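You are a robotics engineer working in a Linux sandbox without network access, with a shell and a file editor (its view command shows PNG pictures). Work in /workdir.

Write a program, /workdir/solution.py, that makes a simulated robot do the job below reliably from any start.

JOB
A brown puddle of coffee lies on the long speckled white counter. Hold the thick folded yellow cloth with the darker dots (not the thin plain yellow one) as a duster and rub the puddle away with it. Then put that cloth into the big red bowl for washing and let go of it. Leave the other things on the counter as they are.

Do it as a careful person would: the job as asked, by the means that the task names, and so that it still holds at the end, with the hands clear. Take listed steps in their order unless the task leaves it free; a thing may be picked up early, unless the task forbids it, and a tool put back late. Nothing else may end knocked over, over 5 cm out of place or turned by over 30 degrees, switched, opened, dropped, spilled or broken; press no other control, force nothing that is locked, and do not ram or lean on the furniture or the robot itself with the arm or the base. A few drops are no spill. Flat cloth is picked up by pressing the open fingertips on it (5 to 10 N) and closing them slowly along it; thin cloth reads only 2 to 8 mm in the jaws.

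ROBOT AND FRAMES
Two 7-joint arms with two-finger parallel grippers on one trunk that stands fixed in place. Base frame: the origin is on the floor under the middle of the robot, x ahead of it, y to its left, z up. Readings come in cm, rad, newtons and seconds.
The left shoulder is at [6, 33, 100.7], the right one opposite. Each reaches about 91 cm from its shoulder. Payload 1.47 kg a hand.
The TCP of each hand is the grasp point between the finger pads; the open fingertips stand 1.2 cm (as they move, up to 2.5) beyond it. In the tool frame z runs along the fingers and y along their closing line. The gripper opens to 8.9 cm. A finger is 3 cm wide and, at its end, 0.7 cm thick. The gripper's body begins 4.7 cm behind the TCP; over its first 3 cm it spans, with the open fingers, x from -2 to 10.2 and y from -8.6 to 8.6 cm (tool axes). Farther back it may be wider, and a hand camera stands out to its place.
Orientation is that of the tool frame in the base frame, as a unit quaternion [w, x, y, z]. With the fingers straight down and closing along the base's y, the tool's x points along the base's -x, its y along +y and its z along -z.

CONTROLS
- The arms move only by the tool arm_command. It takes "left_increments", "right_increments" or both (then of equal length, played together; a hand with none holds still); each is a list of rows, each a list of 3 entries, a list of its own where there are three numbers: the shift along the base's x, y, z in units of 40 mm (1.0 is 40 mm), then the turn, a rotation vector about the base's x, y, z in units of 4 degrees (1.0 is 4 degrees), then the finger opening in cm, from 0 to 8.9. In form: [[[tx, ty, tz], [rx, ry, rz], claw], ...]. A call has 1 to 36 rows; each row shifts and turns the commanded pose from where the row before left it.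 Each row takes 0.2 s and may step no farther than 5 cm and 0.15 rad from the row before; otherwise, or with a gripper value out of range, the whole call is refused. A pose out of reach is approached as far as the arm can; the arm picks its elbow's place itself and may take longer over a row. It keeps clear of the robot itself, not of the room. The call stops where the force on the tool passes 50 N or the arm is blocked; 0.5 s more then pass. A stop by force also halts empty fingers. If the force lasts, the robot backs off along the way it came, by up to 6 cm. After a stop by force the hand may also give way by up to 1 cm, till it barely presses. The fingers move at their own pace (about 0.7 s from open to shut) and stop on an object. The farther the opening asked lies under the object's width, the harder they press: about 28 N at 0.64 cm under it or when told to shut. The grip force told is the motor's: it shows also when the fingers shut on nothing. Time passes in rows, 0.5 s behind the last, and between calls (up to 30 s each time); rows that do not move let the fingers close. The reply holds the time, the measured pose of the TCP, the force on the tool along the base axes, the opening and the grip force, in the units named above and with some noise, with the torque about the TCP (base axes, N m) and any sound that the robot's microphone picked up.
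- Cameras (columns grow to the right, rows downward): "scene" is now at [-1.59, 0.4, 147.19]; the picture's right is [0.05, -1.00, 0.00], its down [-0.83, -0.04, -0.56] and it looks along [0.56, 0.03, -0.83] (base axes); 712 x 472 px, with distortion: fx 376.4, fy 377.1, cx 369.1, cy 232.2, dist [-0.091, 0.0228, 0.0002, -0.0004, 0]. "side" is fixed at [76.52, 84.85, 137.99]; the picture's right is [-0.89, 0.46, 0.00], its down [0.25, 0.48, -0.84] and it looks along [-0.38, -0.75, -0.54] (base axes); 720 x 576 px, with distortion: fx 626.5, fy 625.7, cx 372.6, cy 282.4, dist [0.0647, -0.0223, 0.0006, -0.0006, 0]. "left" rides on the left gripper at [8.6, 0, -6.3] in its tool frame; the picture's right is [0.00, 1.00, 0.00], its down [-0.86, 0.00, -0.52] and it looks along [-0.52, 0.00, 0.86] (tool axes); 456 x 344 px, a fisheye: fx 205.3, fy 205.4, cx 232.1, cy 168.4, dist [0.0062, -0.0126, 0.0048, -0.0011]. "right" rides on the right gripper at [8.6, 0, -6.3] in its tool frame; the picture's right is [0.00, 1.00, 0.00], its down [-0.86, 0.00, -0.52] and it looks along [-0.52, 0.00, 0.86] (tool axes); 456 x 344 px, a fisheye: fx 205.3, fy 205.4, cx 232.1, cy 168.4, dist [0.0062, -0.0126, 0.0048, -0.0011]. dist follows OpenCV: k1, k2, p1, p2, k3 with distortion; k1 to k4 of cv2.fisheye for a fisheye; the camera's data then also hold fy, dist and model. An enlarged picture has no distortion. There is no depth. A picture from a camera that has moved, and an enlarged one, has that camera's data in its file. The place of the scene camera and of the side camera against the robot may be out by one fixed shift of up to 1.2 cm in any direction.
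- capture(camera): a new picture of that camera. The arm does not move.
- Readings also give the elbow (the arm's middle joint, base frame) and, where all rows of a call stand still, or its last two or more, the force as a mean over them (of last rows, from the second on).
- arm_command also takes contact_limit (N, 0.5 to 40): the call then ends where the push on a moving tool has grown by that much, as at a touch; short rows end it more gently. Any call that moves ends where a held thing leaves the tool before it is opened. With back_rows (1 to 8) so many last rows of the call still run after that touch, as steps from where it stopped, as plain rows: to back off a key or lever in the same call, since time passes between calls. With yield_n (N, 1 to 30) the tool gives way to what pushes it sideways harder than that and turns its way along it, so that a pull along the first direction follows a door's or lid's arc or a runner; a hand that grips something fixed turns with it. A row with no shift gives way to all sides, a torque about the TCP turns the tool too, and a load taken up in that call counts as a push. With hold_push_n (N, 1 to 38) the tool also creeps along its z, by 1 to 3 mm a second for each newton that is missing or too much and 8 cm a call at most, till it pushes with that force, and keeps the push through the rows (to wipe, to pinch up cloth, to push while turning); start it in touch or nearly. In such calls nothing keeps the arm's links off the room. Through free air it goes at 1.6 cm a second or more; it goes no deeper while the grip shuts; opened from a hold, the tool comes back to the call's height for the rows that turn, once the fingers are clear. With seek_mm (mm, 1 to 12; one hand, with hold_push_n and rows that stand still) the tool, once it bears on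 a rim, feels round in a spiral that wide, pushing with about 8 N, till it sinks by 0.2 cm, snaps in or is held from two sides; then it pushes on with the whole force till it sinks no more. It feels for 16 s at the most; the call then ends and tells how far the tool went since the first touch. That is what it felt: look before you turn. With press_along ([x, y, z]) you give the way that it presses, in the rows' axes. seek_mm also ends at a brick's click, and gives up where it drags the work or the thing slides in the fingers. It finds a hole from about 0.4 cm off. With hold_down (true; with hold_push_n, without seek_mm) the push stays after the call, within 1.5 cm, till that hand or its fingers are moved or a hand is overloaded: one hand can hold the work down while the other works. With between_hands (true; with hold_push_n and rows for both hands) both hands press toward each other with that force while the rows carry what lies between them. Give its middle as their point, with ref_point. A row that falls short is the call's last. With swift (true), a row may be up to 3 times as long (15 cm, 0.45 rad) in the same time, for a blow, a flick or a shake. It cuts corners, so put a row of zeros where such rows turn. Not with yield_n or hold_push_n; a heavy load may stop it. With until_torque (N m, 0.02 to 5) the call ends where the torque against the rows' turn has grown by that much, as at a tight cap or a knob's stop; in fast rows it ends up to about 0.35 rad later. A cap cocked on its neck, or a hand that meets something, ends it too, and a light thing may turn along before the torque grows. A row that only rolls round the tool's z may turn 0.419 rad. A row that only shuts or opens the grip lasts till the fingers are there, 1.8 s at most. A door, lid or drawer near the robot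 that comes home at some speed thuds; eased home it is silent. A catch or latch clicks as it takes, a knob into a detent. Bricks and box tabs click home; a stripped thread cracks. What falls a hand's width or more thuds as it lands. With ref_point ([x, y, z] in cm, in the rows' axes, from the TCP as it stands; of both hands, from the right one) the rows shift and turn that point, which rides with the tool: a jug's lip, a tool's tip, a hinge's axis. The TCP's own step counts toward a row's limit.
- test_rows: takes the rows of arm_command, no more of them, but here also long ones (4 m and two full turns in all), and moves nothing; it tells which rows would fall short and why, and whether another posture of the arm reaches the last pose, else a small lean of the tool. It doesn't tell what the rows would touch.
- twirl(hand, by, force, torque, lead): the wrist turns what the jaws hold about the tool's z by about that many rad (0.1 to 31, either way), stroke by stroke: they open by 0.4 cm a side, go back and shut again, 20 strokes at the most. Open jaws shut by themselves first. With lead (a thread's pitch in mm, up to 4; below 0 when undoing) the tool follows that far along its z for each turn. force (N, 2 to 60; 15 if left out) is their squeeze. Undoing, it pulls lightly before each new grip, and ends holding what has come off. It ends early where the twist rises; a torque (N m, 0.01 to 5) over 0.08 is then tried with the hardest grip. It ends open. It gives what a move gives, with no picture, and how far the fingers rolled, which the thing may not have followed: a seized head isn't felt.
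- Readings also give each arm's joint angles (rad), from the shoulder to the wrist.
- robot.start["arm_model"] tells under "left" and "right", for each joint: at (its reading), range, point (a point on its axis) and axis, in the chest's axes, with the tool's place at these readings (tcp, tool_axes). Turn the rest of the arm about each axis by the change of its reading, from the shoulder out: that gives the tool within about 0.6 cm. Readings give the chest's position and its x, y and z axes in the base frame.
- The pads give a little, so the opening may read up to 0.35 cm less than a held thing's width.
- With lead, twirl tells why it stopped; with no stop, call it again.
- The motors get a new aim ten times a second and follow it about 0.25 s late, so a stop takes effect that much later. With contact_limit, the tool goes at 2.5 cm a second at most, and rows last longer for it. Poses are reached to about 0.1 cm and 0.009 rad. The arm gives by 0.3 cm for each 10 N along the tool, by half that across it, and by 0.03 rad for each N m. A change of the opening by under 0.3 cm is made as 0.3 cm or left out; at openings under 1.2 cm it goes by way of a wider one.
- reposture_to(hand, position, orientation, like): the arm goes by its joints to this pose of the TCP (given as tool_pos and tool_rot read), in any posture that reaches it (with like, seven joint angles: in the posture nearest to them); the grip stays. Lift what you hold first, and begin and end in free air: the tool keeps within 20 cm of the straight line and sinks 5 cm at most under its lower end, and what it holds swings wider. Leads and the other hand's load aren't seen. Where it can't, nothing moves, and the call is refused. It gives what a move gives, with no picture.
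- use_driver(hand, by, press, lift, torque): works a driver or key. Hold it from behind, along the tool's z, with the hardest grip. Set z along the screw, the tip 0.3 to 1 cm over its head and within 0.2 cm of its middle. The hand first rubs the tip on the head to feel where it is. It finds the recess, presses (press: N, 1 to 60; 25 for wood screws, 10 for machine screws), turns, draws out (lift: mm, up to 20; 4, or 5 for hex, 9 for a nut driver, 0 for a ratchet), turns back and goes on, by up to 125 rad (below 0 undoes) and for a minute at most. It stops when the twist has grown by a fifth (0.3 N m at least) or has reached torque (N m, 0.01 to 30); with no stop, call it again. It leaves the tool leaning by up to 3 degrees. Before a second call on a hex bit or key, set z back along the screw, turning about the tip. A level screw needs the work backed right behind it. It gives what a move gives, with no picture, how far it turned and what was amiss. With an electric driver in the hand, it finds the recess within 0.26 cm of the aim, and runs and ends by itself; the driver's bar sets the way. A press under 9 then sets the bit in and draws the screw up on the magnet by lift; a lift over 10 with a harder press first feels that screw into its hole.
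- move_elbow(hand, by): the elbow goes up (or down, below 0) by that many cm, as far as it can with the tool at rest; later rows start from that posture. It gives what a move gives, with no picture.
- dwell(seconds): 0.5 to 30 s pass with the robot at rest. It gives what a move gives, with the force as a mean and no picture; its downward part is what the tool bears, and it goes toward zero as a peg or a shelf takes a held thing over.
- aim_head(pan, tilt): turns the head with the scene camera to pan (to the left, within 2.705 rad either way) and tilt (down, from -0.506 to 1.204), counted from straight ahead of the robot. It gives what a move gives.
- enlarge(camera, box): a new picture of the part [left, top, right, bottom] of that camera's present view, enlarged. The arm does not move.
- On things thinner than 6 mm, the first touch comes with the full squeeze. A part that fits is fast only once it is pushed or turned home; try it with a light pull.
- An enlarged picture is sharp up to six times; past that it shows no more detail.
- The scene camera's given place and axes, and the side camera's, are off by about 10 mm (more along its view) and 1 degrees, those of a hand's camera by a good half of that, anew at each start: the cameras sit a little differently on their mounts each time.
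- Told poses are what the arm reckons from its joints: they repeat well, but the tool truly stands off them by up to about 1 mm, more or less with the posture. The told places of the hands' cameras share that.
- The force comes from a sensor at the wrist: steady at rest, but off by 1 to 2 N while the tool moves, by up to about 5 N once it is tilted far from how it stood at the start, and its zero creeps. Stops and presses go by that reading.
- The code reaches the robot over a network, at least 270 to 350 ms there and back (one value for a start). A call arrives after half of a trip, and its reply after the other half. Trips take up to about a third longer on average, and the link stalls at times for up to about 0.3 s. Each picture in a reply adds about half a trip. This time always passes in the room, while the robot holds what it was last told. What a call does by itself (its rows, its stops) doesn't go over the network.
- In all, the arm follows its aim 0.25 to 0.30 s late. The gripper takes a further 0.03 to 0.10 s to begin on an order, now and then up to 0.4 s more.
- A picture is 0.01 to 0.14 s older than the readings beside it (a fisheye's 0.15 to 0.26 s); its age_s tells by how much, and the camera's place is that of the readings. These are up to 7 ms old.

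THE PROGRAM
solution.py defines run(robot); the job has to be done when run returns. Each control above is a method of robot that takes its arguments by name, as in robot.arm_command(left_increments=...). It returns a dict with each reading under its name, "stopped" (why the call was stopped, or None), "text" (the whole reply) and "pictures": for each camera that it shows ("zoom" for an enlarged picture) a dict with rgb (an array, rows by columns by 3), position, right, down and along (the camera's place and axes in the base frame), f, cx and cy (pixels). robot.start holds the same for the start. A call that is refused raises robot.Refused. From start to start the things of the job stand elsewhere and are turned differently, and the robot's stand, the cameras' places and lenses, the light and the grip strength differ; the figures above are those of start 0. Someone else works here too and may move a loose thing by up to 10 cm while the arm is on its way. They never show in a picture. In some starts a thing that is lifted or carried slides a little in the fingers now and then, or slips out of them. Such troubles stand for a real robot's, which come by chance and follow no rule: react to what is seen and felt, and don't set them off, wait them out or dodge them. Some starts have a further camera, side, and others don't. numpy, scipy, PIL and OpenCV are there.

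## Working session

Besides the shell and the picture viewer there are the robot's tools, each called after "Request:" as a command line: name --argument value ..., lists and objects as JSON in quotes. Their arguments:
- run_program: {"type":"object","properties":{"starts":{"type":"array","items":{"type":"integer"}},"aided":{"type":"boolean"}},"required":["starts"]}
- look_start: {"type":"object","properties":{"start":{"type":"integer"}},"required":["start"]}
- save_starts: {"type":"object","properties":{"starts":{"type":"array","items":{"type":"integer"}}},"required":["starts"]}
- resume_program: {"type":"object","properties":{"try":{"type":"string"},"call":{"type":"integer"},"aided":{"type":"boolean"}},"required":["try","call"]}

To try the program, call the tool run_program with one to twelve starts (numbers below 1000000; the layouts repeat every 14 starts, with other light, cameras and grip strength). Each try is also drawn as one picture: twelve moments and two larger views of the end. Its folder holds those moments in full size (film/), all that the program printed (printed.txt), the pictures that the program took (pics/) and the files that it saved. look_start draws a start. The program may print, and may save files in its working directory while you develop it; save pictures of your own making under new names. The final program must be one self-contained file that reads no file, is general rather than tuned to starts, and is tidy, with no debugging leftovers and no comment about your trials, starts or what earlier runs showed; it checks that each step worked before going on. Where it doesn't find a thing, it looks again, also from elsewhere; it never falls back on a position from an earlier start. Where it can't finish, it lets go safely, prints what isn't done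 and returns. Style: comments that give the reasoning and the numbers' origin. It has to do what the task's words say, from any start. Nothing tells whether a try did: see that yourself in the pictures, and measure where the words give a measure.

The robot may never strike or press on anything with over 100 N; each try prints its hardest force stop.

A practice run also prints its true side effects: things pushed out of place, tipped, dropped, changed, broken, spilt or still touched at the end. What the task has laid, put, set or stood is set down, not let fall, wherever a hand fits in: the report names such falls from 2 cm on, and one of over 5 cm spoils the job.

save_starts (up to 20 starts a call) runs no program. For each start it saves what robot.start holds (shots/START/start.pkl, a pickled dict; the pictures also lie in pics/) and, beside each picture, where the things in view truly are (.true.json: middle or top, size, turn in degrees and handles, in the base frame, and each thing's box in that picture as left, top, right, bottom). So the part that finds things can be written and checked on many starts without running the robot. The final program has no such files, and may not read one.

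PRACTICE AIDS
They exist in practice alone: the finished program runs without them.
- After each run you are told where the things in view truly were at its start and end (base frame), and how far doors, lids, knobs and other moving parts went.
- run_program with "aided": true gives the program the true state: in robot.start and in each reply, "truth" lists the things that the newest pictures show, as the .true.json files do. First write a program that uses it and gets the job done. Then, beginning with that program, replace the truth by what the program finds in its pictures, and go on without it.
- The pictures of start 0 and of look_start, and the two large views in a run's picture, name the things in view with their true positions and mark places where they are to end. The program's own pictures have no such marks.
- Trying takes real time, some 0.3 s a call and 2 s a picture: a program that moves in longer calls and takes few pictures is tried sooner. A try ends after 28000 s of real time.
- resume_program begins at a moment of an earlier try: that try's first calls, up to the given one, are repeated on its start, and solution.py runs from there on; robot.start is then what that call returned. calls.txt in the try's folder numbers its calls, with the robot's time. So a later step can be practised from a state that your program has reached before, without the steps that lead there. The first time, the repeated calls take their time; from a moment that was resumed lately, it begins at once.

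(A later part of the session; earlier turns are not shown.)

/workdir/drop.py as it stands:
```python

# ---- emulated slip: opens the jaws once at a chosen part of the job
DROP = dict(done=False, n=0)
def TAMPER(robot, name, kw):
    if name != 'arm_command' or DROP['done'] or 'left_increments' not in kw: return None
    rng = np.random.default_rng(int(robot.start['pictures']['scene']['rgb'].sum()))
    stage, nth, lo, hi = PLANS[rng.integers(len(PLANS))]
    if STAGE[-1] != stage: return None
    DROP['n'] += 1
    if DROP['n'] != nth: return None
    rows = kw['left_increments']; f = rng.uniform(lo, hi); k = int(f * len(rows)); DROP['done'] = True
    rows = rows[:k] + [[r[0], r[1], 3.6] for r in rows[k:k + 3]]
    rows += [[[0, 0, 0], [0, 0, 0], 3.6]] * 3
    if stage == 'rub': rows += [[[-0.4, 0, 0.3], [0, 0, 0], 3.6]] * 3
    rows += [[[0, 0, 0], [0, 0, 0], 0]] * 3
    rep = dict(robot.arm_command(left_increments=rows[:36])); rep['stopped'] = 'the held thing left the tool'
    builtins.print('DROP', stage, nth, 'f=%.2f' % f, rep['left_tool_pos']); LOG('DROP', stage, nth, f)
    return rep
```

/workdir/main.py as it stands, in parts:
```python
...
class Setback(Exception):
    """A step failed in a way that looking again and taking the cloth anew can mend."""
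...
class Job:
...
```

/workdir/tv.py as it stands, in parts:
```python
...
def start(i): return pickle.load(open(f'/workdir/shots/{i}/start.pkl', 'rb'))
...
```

View /workdir/v/a.png

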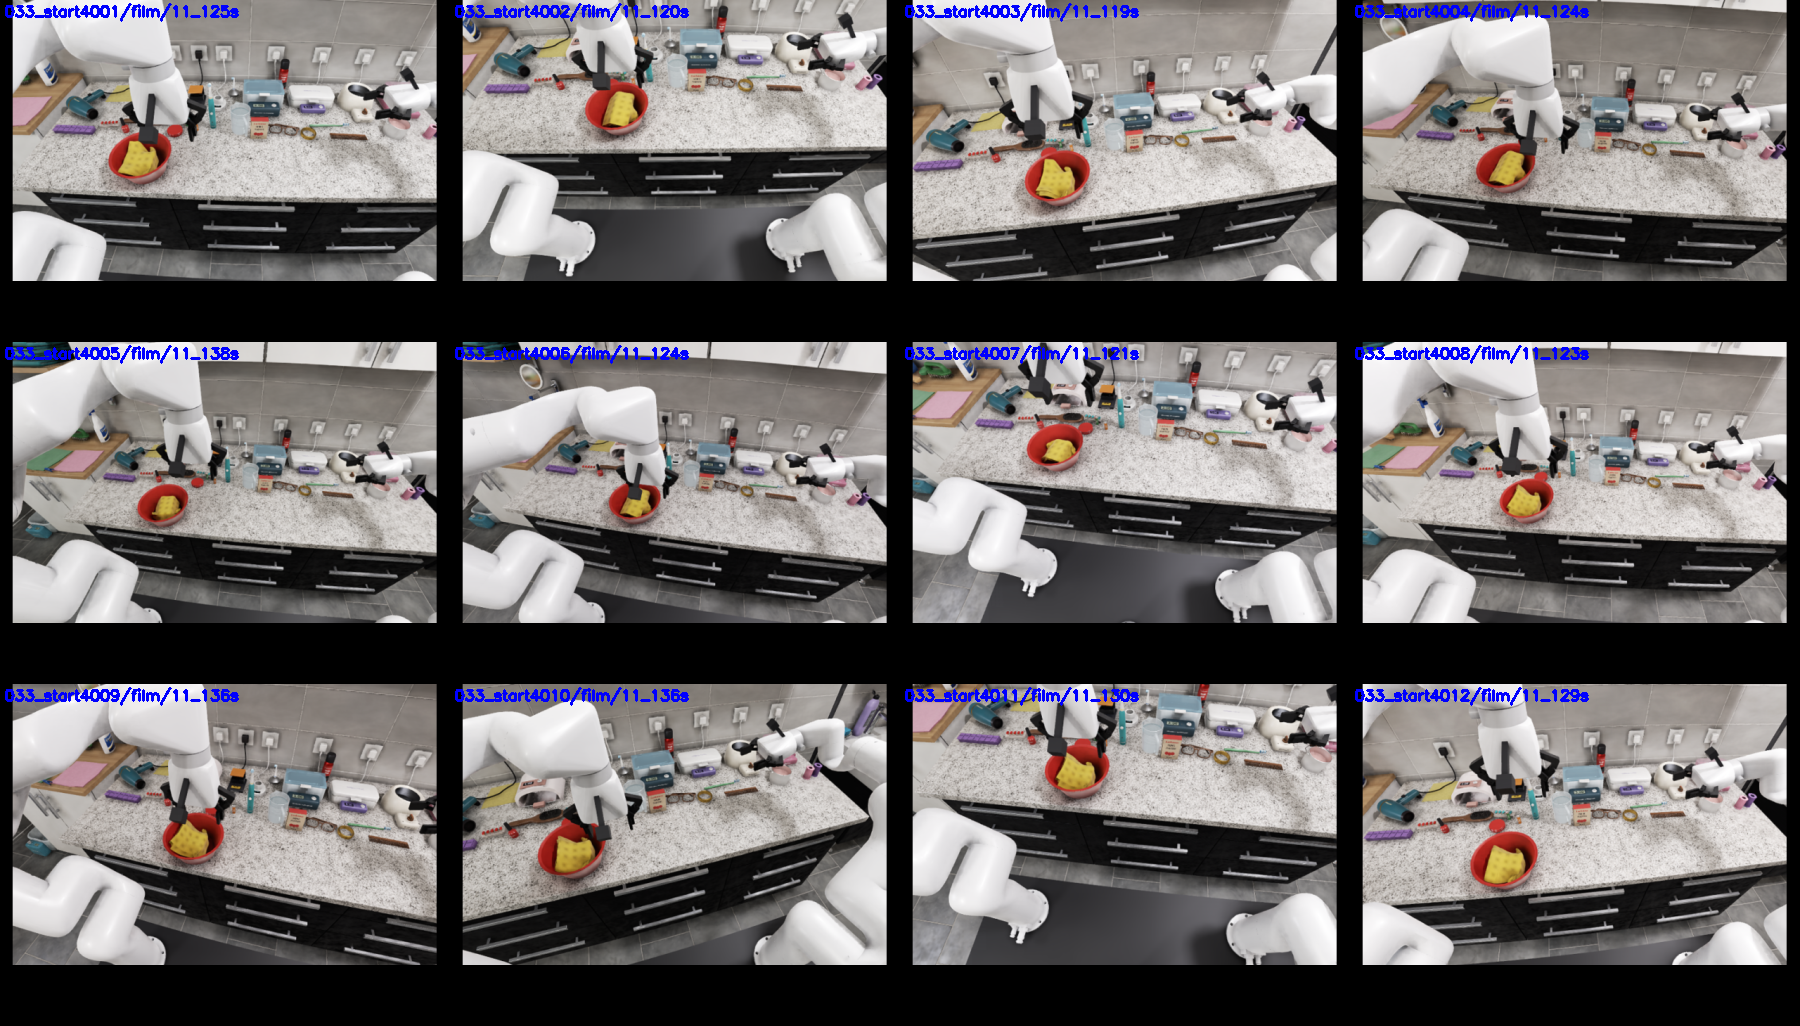

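```bash
cd /workdir && (cat main.py hook.py drop.py; cat <<'EOF'
PLANS=[('put_in_bowl',3,0.3,0.95),('put_in_bowl',4,0.2,0.6),('put_in_bowl',4,0.55,0.8),('put_in_bowl',2,0.4,0.9)]
_lower = Job.lower_into_bowl
ONCE = [0]
def _l(self):
    ONCE[0] += 1
    if ONCE[0] == 1 and int(self.robot.start['pictures']['left']['rgb'].sum()) % 3 == 0: raise Setback('emulated')
    _lower(self)
Job.lower_into_bowl = _l
EOF
) > solution.py
```

```text
(no output)
```

Request:
run_program --starts '[2006,4008,4001,4002,4003,4004,4005,4007]' --aided true

```text
start 2006: the program ran to its end; ended at 132 s after 71 calls; force stops 0; side effects: none; picture: runs/034_start2006/film.png
truly, at the start (base frame, cm): folded cleaning cloth middle [55.1, -28.9, 81.0], turned -2.0 degrees; drip bowl middle [55.9, 30.0, 84.5], turned -89.0 degrees
truly, at the end (base frame, cm): folded cleaning cloth middle [58.2, -14.9, 81.0], turned -48.0 degrees; drip bowl middle [55.9, 30.0, 84.5], turned -89.0 degrees; comb middle [76.0, -46.5, 80.2], turned -92.0 degrees; bangle middle [77.0, -28.8, 80.8], turned 180.0 degrees; toothbrush middle [82.8, -39.6, 80.8], turned -88.0 degrees; worn toothbrush head middle [80.8, 13.0, 99.2], turned -90.0 degrees; fabric plasters box middle [75.1, -6.9, 85.0], turned -89.0 degrees; folded glasses middle [79.0, -18.0, 82.1], turned -100.0 degrees; measuring jug middle [77.4, 0.2, 85.8], turned 20.0 degrees; wax warmer dial middle [88.4, -57.0, 84.5], turned to -0.0 degrees (shut 0.0, open 180.0); electric toothbrush button middle [79.3, 13.0, 89.0], slid to -0.0 (shut 0.0, open 0.3); ultraviolet steriliser start button middle [92.9, -37.5, 83.3], slid to -0.0 (shut 0.0, open 0.3); electric toothbrush middle [81.0, 13.0, 87.8], turned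 -90.0 degrees; wax pot middle [79.5, -68.5, 83.1], turned -90.0 degrees; wax pot handle middle [84.7, -68.5, 85.6], turned to -90.0 degrees (shut -90.0, open 90.0); ultrasonic cleaner start button middle [90.3, -14.5, 85.5], slid to -0.0 (shut 0.0, open 0.3)
truly, parts that move: ultrasonic cleaner start button slides from 0 (shut) to 3 (open) mm: -0 at the start, -0 to -0 on the way, -0 at the end; wax warmer dial turns from 0 (shut) to 180 (open) degrees: -0 at the start, -0 to -0 on the way, -0 at the end; ultraviolet steriliser start button slides from 0 (shut) to 3 (open) mm: -0 at the start, -0 to -0 on the way, -0 at the end; counter top middle drawer slides from 0 (shut) to 550 (open) mm: 0 at the start, 0 to 0 on the way, 0 at the end; counter top right drawer slides from 0 (shut) to 550 (open) mm: 0 at the start, 0 to 0 on the way, 0 at the end; electric toothbrush button slides from 0 (shut) to 3 (open) mm: -0 at the start, -0 to -0 on the way, -0 at the end; wax pot handle turns from -90 (shut) to 90 (open) degrees: -90 at the start, -90 to -90 on the way, -90 at the end; ultraviolet steriliser lid turns from 0 (shut) to 105 (open) degrees: -0 at the start, -0 to -0 on the way, -0 at the end
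DROP put_in_bowl 2 f=0.48 [55.02, -10.25, 88.84]
Setback: the cloth is not in the fingers.
Setback: the left hand did not get to [ 37.  12. 111.]: out of reach.
Setback: the left hand did not get to [ 37.  12. 111.]: out of reach.
Setback: the left hand did not get to [ 37.  12. 111.]: out of reach.
Setback: the left hand did not get to [ 37.  12. 111.]: out of reach.
Setback: the left hand did not get to [ 37.  12. 111.]: out of reach.
Setback: the left hand did not get to [ 37.  12. 111.]: out of reach.
Setback: the left hand did not get to [ 37.  12. 111.]: out of reach.
Setback: the left hand did not get to [ 37.  12. 111.]: out of reach.
Setback: the left hand did not get to [ 37.  12. 111.]: out of reach.
The hands are not fully drawn back: the left hand did not get to [ 37.  12. 111.]: out of reach.
Not done: the cloth is not in the bowl.

start 4008: the program ran to its end; ended at 458 s after 207 calls; force stops 0; side effects: none; picture: runs/034_start4008/film.png
truly, at the start (base frame, cm): folded cleaning cloth middle [55.1, -28.9, 81.0], turned -2.0 degrees; drip bowl middle [55.9, 30.0, 84.5], turned -89.0 degrees
truly, at the end (base frame, cm): folded cleaning cloth middle [55.3, 29.3, 84.1], turned -179.0 degrees; drip bowl middle [55.4, 29.5, 84.5], turned -86.0 degrees; comb middle [76.0, -46.5, 80.2], turned -92.0 degrees; bangle middle [77.0, -28.8, 80.8], turned 180.0 degrees; toothbrush middle [82.8, -39.6, 80.8], turned -88.0 degrees; folded glasses middle [79.0, -18.0, 82.1], turned -100.0 degrees; ultraviolet steriliser start button middle [92.9, -37.5, 83.3], slid to -0.0 (shut 0.0, open 0.3); wax warmer dial middle [88.4, -57.0, 84.5], turned to -0.0 degrees (shut 0.0, open 180.0); fabric plasters box middle [75.1, -6.9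, 85.0], turned -89.0 degrees; ultrasonic cleaner start button middle [90.3, -14.5, 85.5], slid to -0.0 (shut 0.0, open 0.3); wax pot middle [79.5, -68.5, 83.1], turned -90.0 degrees; wax pot handle middle [84.7, -68.5, 85.6], turned to -90.0 degrees (shut -90.0, open 90.0); ultraviolet steriliser lid middle [100.7, -34.0, 86.3], turned to -0.0 degrees (shut 0.0, open 105.0); ultraviolet steriliser middle [98.9, -34.0, 82.3], turned -90.0 degrees
truly, parts that move: ultrasonic cleaner start button slides from 0 (shut) to 3 (open) mm: -0 at the start, -0 to -0 on the way, -0 at the end; counter top middle drawer slides from 0 (shut) to 550 (open) mm: 0 at the start, 0 to 0 on the way, 0 at the end; wax warmer dial turns from 0 (shut) to 180 (open) degrees: -0 at the start, -0 to -0 on the way, -0 at the end; counter top right drawer slides from 0 (shut) to 550 (open) mm: 0 at the start, 0 to 0 on the way, 0 at the end; electric toothbrush button slides from 0 (shut) to 3 (open) mm: -0 at the start, -0 to -0 on the way, -0 at the end; wax pot handle turns from -90 (shut) to 90 (open) degrees: -90 at the start, -90 to -90 on the way, -90 at the end; ultraviolet steriliser lid turns from 0 (shut) to 105 (open) degrees: -0 at the start, -0 to -0 on the way, -0 at the end; ultraviolet steriliser start button slides from 0 (shut) to 3 (open) mm: -0 at the start, -0 to -0 on the way, -0 at the end
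DROP put_in_bowl 2 f=0.87 [58.15, -5.72, 90.11]
Setback: the cloth is not in the fingers.
Setback: the left hand did not get to [ 58.  30. 110.]: out of reach.
Setback: the left hand did not get to [ 58.  30. 110.]: out of reach.
Setback: the left hand did not get to [ 58.  30. 110.]: out of reach.

start 4001: the program ran to its end; ended at 199 s after 90 calls; force stops 0; side effects: none; picture: runs/034_start4001/film.png
truly, at the start (base frame, cm): folded cleaning cloth middle [53.0, -39.0, 81.0], turned -143.0 degrees; drip bowl middle [52.0, 36.5, 84.5], turned -83.0 degrees; worn toothbrush head middle [75.8, 13.0, 99.2], turned -90.0 degrees
truly, at the end (base frame, cm): folded cleaning cloth middle [52.3, 35.8, 84.2], turned 0.0 degrees; drip bowl middle [52.3, 35.9, 84.5], turned -83.0 degrees; comb middle [71.0, -46.5, 80.2], turned -92.0 degrees; bangle middle [72.0, -28.8, 80.8], turned 180.0 degrees; toothbrush middle [77.8, -39.6, 80.8], turned -88.0 degrees; folded glasses middle [74.0, -18.0, 82.1], turned -100.0 degrees; ultraviolet steriliser start button middle [87.9, -37.5, 83.3], slid to -0.0 (shut 0.0, open 0.3); wax warmer dial middle [83.4, -57.0, 84.5], turned to -0.0 degrees (shut 0.0, open 180.0); fabric plasters box middle [70.1, -6.9, 85.0], turned -89.0 degrees; wax pot middle [74.5, -68.5, 83.1], turned -90.0 degrees; wax pot handle middle [79.7, -68.5, 85.6], turned to -90.0 degrees (shut -90.0, open 90.0); ultrasonic cleaner start button middle [85.3, -14.5, 85.5], slid to -0.0 (shut 0.0, open 0.3); ultraviolet steriliser lid middle [95.7, -34.0, 86.3], turned to -0.0 degrees (shut 0.0, open 105.0); worn toothbrush head middle [75.8, 13.0, 99.2], turned -90.0 degrees; ultraviolet steriliser middle [93.9, -34.0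, 82.3], turned -90.0 degrees
truly, parts that move: wax warmer dial turns from 0 (shut) to 180 (open) degrees: -0 at the start, -0 to -0 on the way, -0 at the end; wax pot handle turns from -90 (shut) to 90 (open) degrees: -90 at the start, -90 to -90 on the way, -90 at the end; counter top right drawer slides from 0 (shut) to 550 (open) mm: 0 at the start, 0 to 0 on the way, 0 at the end; ultrasonic cleaner start button slides from 0 (shut) to 3 (open) mm: -0 at the start, -0 to -0 on the way, -0 at the end; ultraviolet steriliser lid turns from 0 (shut) to 105 (open) degrees: -0 at the start, -0 to -0 on the way, -0 at the end; counter top middle drawer slides from 0 (shut) to 550 (open) mm: 0 at the start, 0 to 0 on the way, 0 at the end; electric toothbrush button slides from 0 (shut) to 3 (open) mm: -0 at the start, -0 to -0 on the way, -0 at the end; ultraviolet steriliser start button slides from 0 (shut) to 3 (open) mm: -0 at the start, -0 to -0 on the way, -0 at the end
DROP put_in_bowl 3 f=0.35 [53.05, -6.97, 101.69]
Setback: the cloth is not in the fingers.

start 4002: the program ran to its end; ended at 194 s after 89 calls; force stops 0; side effects: none; picture: runs/034_start4002/film.png
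truly, at the start (base frame, cm): folded cleaning cloth middle [44.6, -27.2, 81.0], turned 66.0 degrees; drip bowl middle [49.0, 23.0, 84.5], turned 180.0 degrees; worn toothbrush head middle [70.8, 13.0, 99.2], turned -90.0 degrees; electric toothbrush button middle [69.3, 13.0, 89.0], slid to -0.0 (shut 0.0, open 0.3); electric toothbrush middle [71.0, 13.0, 87.8], turned -90.0 degrees; rechargeable battery middle [68.5, 20.0, 82.4], turned -90.0 degrees; measuring jug middle [67.4, 0.2, 85.8], turned 20.0 degrees; fabric plasters box middle [65.1, -6.9, 85.0], turned -89.0 degrees
truly, at the end (base frame, cm): folded cleaning cloth middle [48.9, 24.9, 84.5], turned -88.0 degrees; drip bowl middle [49.0, 23.0, 84.5], turned 180.0 degrees; comb middle [66.0, -46.5, 80.2], turned -92.0 degrees; bangle middle [67.0, -28.8, 80.8], turned 180.0 degrees; toothbrush middle [72.8, -39.6, 80.8], turned -88.0 degrees; folded glasses middle [69.0, -18.0, 82.1], turned -100.0 degrees; worn toothbrush head middle [70.8, 13.0, 99.2], turned -90.0 degrees; ultraviolet steriliser start button middle [82.9, -37.5, 83.3], slid to -0.0 (shut 0.0, open 0.3); wax warmer dial middle [78.4, -57.0, 84.5], turned to -0.0 degrees (shut 0.0, open 180.0); electric toothbrush button middle [69.3, 13.0, 89.0], slid to -0.0 (shut 0.0, open 0.3); fabric plasters box middle [65.1, -6.9, 85.0], turned -89.0 degrees; electric toothbrush middle [71.0, 13.0, 87.8], turned -90.0 degrees; wax pot middle [69.5, -68.5, 83.1], turned -90.0 degrees; ultrasonic cleaner start button middle [80.3, -14.5, 85.5], slid to -0.0 (shut 0.0, open 0.3); rechargeable battery middle [68.5, 20.0, 82.4], turned -90.0 degrees; measuring jug middle [67.4, 0.2, 85.8], turned 20.0 degrees
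truly, parts that move: electric toothbrush button slides from 0 (shut) to 3 (open) mm: -0 at the start, -0 to -0 on the way, -0 at the end; ultrasonic cleaner start button slides from 0 (shut) to 3 (open) mm: -0 at the start, -0 to -0 on the way, -0 at the end; ultraviolet steriliser start button slides from 0 (shut) to 3 (open) mm: -0 at the start, -0 to -0 on the way, -0 at the end; wax warmer dial turns from 0 (shut) to 180 (open) degrees: -0 at the start, -0 to -0 on the way, -0 at the end; counter top middle drawer slides from 0 (shut) to 550 (open) mm: 0 at the start, 0 to 0 on the way, 0 at the end; wax pot handle turns from -90 (shut) to 90 (open) degrees: -90 at the start, -90 to -90 on the way, -90 at the end; ultraviolet steriliser lid turns from 0 (shut) to 105 (open) degrees: -0 at the start, -0 to -0 on the way, -0 at the end; ultrasonic cleaner lid turns from 0 (shut) to 105 (open) degrees: -0 at the start, -0 to -0 on the way, -0 at the end
DROP put_in_bowl 2 f=0.86 [47.99, -6.01, 90.13]
Setback: the cloth is not in the fingers.

start 4003: the program ran to its end; ended at 178 s after 81 calls; force stops 0; side effects: none; picture: runs/034_start4003/film.png
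truly, at the start (base frame, cm): folded cleaning cloth middle [48.7, -32.5, 81.0], turned -6.0 degrees; drip bowl middle [54.0, 18.0, 84.5], turned 180.0 degrees; worn toothbrush head middle [75.8, 8.0, 99.2], turned -90.0 degrees
truly, at the end (base frame, cm): folded cleaning cloth middle [55.1, 17.0, 83.5], turned -167.0 degrees; drip bowl middle [54.3, 16.9, 84.5], turned 178.0 degrees; comb middle [71.0, -51.5, 80.2], turned -92.0 degrees; bangle middle [72.0, -33.8, 80.8], turned 180.0 degrees; toothbrush middle [77.8, -44.6, 80.8], turned -88.0 degrees; folded glasses middle [74.0, -23.0, 82.1], turned -100.0 degrees; ultraviolet steriliser start button middle [87.9, -42.5, 83.3], slid to -0.0 (shut 0.0, open 0.3); wax warmer dial middle [83.4, -62.0, 84.5], turned to -0.0 degrees (shut 0.0, open 180.0); fabric plasters box middle [70.1, -11.9, 85.0], turned -89.0 degrees; wax pot middle [74.5, -73.5, 83.1], turned -90.0 degrees; worn toothbrush head middle [75.8, 8.0, 99.2], turned -90.0 degrees; ultrasonic cleaner start button middle [85.3, -19.5, 85.5], slid to -0.0 (shut 0.0, open 0.3); ultraviolet steriliser lid middle [95.7, -39.0, 86.3], turned to -0.0 degrees (shut 0.0, open 105.0)
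truly, parts that move: ultrasonic cleaner start button slides from 0 (shut) to 3 (open) mm: -0 at the start, -0 to -0 on the way, -0 at the end; counter top middle drawer slides from 0 (shut) to 550 (open) mm: 0 at the start, 0 to 0 on the way, 0 at the end; electric toothbrush button slides from 0 (shut) to 3 (open) mm: -0 at the start, -0 to -0 on the way, -0 at the end; wax warmer dial turns from 0 (shut) to 180 (open) degrees: -0 at the start, -0 to -0 on the way, -0 at the end; wax pot handle turns from -90 (shut) to 90 (open) degrees: -90 at the start, -90 to -90 on the way, -90 at the end; ultraviolet steriliser lid turns from 0 (shut) to 105 (open) degrees: -0 at the start, -0 to -0 on the way, -0 at the end; ultraviolet steriliser start button slides from 0 (shut) to 3 (open) mm: -0 at the start, -0 to -0 on the way, -0 at the end; ultrasonic cleaner lid turns from 0 (shut) to 105 (open) degrees: -0 at the start, -0 to -0 on the way, -0 at the end
DROP put_in_bowl 2 f=0.63 [50.6, -13.13, 89.35]
Setback: the cloth is not in the fingers.

start 4004: the program ran to its end; ended at 274 s after 121 calls; force stops 0; side effects: none; picture: runs/034_start4004/film.png
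truly, at the start (base frame, cm): folded cleaning cloth middle [52.3, -37.7, 81.0], turned 95.0 degrees; drip bowl middle [51.1, 35.8, 84.5], turned 109.0 degrees; worn toothbrush head middle [75.8, 18.0, 99.2], turned -90.0 degrees
truly, at the end (base frame, cm): folded cleaning cloth middle [51.1, 35.1, 84.4], turned 5.0 degrees; drip bowl middle [51.1, 35.0, 84.5], turned 109.0 degrees; comb middle [71.0, -41.5, 80.2], turned -92.0 degrees; bangle middle [72.0, -23.8, 80.8], turned 180.0 degrees; toothbrush middle [77.8, -34.6, 80.8], turned -88.0 degrees; folded glasses middle [74.0, -13.0, 82.1], turned -100.0 degrees; ultraviolet steriliser start button middle [87.9, -32.5, 83.3], slid to -0.0 (shut 0.0, open 0.3); wax warmer dial middle [83.4, -52.0, 84.5], turned to -0.0 degrees (shut 0.0, open 180.0); fabric plasters box middle [70.1, -1.9, 85.0], turned -89.0 degrees; ultrasonic cleaner start button middle [85.3, -9.5, 85.5], slid to -0.0 (shut 0.0, open 0.3); worn toothbrush head middle [75.8, 18.0, 99.2], turned -90.0 degrees; wax pot middle [74.5, -63.5, 83.1], turned -90.0 degrees; wax pot handle middle [79.7, -63.5, 85.6], turned to -90.0 degrees (shut -90.0, open 90.0); ultraviolet steriliser lid middle [95.7, -29.0, 86.3], turned to -0.0 degrees (shut 0.0, open 105.0); ultraviolet steriliser middle [93.9, -29.0, 82.3], turned -90.0 degrees
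truly, parts that move: wax warmer dial turns from 0 (shut) to 180 (open) degrees: -0 at the start, -0 to -0 on the way, -0 at the end; wax pot handle turns from -90 (shut) to 90 (open) degrees: -90 at the start, -90 to -90 on the way, -90 at the end; ultraviolet steriliser start button slides from 0 (shut) to 3 (open) mm: -0 at the start, -0 to -0 on the way, -0 at the end; counter top right drawer slides from 0 (shut) to 550 (open) mm: 0 at the start, 0 to 0 on the way, 0 at the end; ultrasonic cleaner start button slides from 0 (shut) to 3 (open) mm: -0 at the start, -0 to -0 on the way, -0 at the end; counter top middle drawer slides from 0 (shut) to 550 (open) mm: 0 at the start, 0 to 0 on the way, 0 at the end; electric toothbrush button slides from 0 (shut) to 3 (open) mm: -0 at the start, -0 to -0 on the way, -0 at the end; ultraviolet steriliser lid turns from 0 (shut) to 105 (open) degrees: -0 at the start, -0 to -0 on the way, -0 at the end
DROP put_in_bowl 2 f=0.46 [50.18, -4.56, 88.77]
Setback: the cloth is not in the fingers.
Setback: emulated.

start 4005: the program ran to its end; ended at 244 s after 100 calls; force stops 0; side effects: none; picture: runs/034_start4005/film.png
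truly, at the start (base frame, cm): folded cleaning cloth middle [52.3, -37.0, 81.0], turned -56.0 degrees; drip bowl middle [50.6, 39.3, 84.5], turned -78.0 degrees
truly, at the end (base frame, cm): folded cleaning cloth middle [49.0, 39.1, 84.6], turned 90.0 degrees; drip bowl middle [49.4, 39.4, 84.5], turned -72.0 degrees; comb middle [71.0, -46.5, 80.2], turned -92.0 degrees; bangle middle [72.0, -28.8, 80.8], turned 180.0 degrees; toothbrush middle [77.8, -39.6, 80.8], turned -88.0 degrees; folded glasses middle [74.0, -18.0, 82.1], turned -100.0 degrees; ultraviolet steriliser start button middle [87.9, -37.5, 83.3], slid to -0.0 (shut 0.0, open 0.3); wax warmer dial middle [83.4, -57.0, 84.5], turned to -0.0 degrees (shut 0.0, open 180.0); fabric plasters box middle [70.1, -6.9, 85.0], turned -89.0 degrees; ultrasonic cleaner start button middle [85.3, -14.5, 85.5], slid to -0.0 (shut 0.0, open 0.3); wax pot middle [74.5, -68.5, 83.1], turned -90.0 degrees; ultraviolet steriliser lid middle [95.7, -34.0, 86.3], turned to -0.0 degrees (shut 0.0, open 105.0); ultraviolet steriliser middle [93.9, -34.0, 82.3], turned -90.0 degrees
truly, parts that move: wax warmer dial turns from 0 (shut) to 180 (open) degrees: -0 at the start, -0 to -0 on the way, -0 at the end; wax pot handle turns from -90 (shut) to 90 (open) degrees: -90 at the start, -90 to -90 on the way, -90 at the end; ultrasonic cleaner start button slides from 0 (shut) to 3 (open) mm: -0 at the start, -0 to -0 on the way, -0 at the end; counter top right drawer slides from 0 (shut) to 550 (open) mm: 0 at the start, 0 to 0 on the way, 0 at the end; ultraviolet steriliser lid turns from 0 (shut) to 105 (open) degrees: -0 at the start, -0 to -0 on the way, -0 at the end; counter top middle drawer slides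 from 0 (shut) to 550 (open) mm: 0 at the start, 0 to 0 on the way, 0 at the end; electric toothbrush button slides from 0 (shut) to 3 (open) mm: -0 at the start, -0 to -0 on the way, -0 at the end; ultraviolet steriliser start button slides from 0 (shut) to 3 (open) mm: -0 at the start, -0 to -0 on the way, -0 at the end
DROP put_in_bowl 4 f=0.68 [52.45, 32.95, 109.62]
Setback: the cloth is not in the fingers.

start 4007: the program ran to its end; ended at 196 s after 91 calls; force stops 0; side effects: none; picture: runs/034_start4007/film.png
truly, at the start (base frame, cm): folded cleaning cloth middle [49.3, -20.3, 81.0], turned -48.0 degrees; drip bowl middle [49.7, 36.6, 84.5], turned -3.0 degrees; worn toothbrush head middle [70.8, 13.0, 99.2], turned -90.0 degrees; fabric plasters box middle [65.1, -6.9, 85.0], turned -89.0 degrees
truly, at the end (base frame, cm): folded cleaning cloth middle [49.5, 38.0, 84.4], turned 94.0 degrees; drip bowl middle [49.8, 36.5, 84.5], turned -3.0 degrees; comb middle [66.0, -46.5, 80.2], turned -92.0 degrees; bangle middle [67.0, -28.8, 80.8], turned 180.0 degrees; toothbrush middle [72.8, -39.6, 80.8], turned -88.0 degrees; folded glasses middle [69.0, -18.0, 82.1], turned -100.0 degrees; ultraviolet steriliser start button middle [82.9, -37.5, 83.3], slid to -0.0 (shut 0.0, open 0.3); wax warmer dial middle [78.4, -57.0, 84.5], turned to -0.0 degrees (shut 0.0, open 180.0); fabric plasters box middle [65.1, -6.9, 85.0], turned -89.0 degrees; worn toothbrush head middle [70.8, 13.0, 99.2], turned -90.0 degrees; ultrasonic cleaner start button middle [80.3, -14.5, 85.5], slid to -0.0 (shut 0.0, open 0.3); wax pot middle [69.5, -68.5, 83.1], turned -90.0 degrees; wax pot handle middle [74.7, -68.5, 85.6], turned to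 -90.0 degrees (shut -90.0, open 90.0); ultraviolet steriliser lid middle [90.7, -34.0, 86.3], turned to -0.0 degrees (shut 0.0, open 105.0); ultraviolet steriliser middle [88.9, -34.0, 82.3], turned -90.0 degrees
truly, parts that move: ultrasonic cleaner start button slides from 0 (shut) to 3 (open) mm: -0 at the start, -0 to -0 on the way, -0 at the end; ultraviolet steriliser start button slides from 0 (shut) to 3 (open) mm: -0 at the start, -0 to -0 on the way, -0 at the end; counter top middle drawer slides from 0 (shut) to 550 (open) mm: 0 at the start, 0 to 0 on the way, 0 at the end; electric toothbrush button slides from 0 (shut) to 3 (open) mm: -0 at the start, -0 to -0 on the way, -0 at the end; ultrasonic cleaner lid turns from 0 (shut) to 105 (open) degrees: -0 at the start, -0 to -0 on the way, -0 at the end; wax warmer dial turns from 0 (shut) to 180 (open) degrees: -0 at the start, -0 to -0 on the way, -0 at the end; wax pot handle turns from -90 (shut) to 90 (open) degrees: -90 at the start, -90 to -90 on the way, -90 at the end; ultraviolet steriliser lid turns from 0 (shut) to 105 (open) degrees: -0 at the start, -0 to -0 on the way, -0 at the end
DROP put_in_bowl 2 f=0.89 [47.82, -5.46, 90.02]
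Setback: the cloth is not in the fingers.
```

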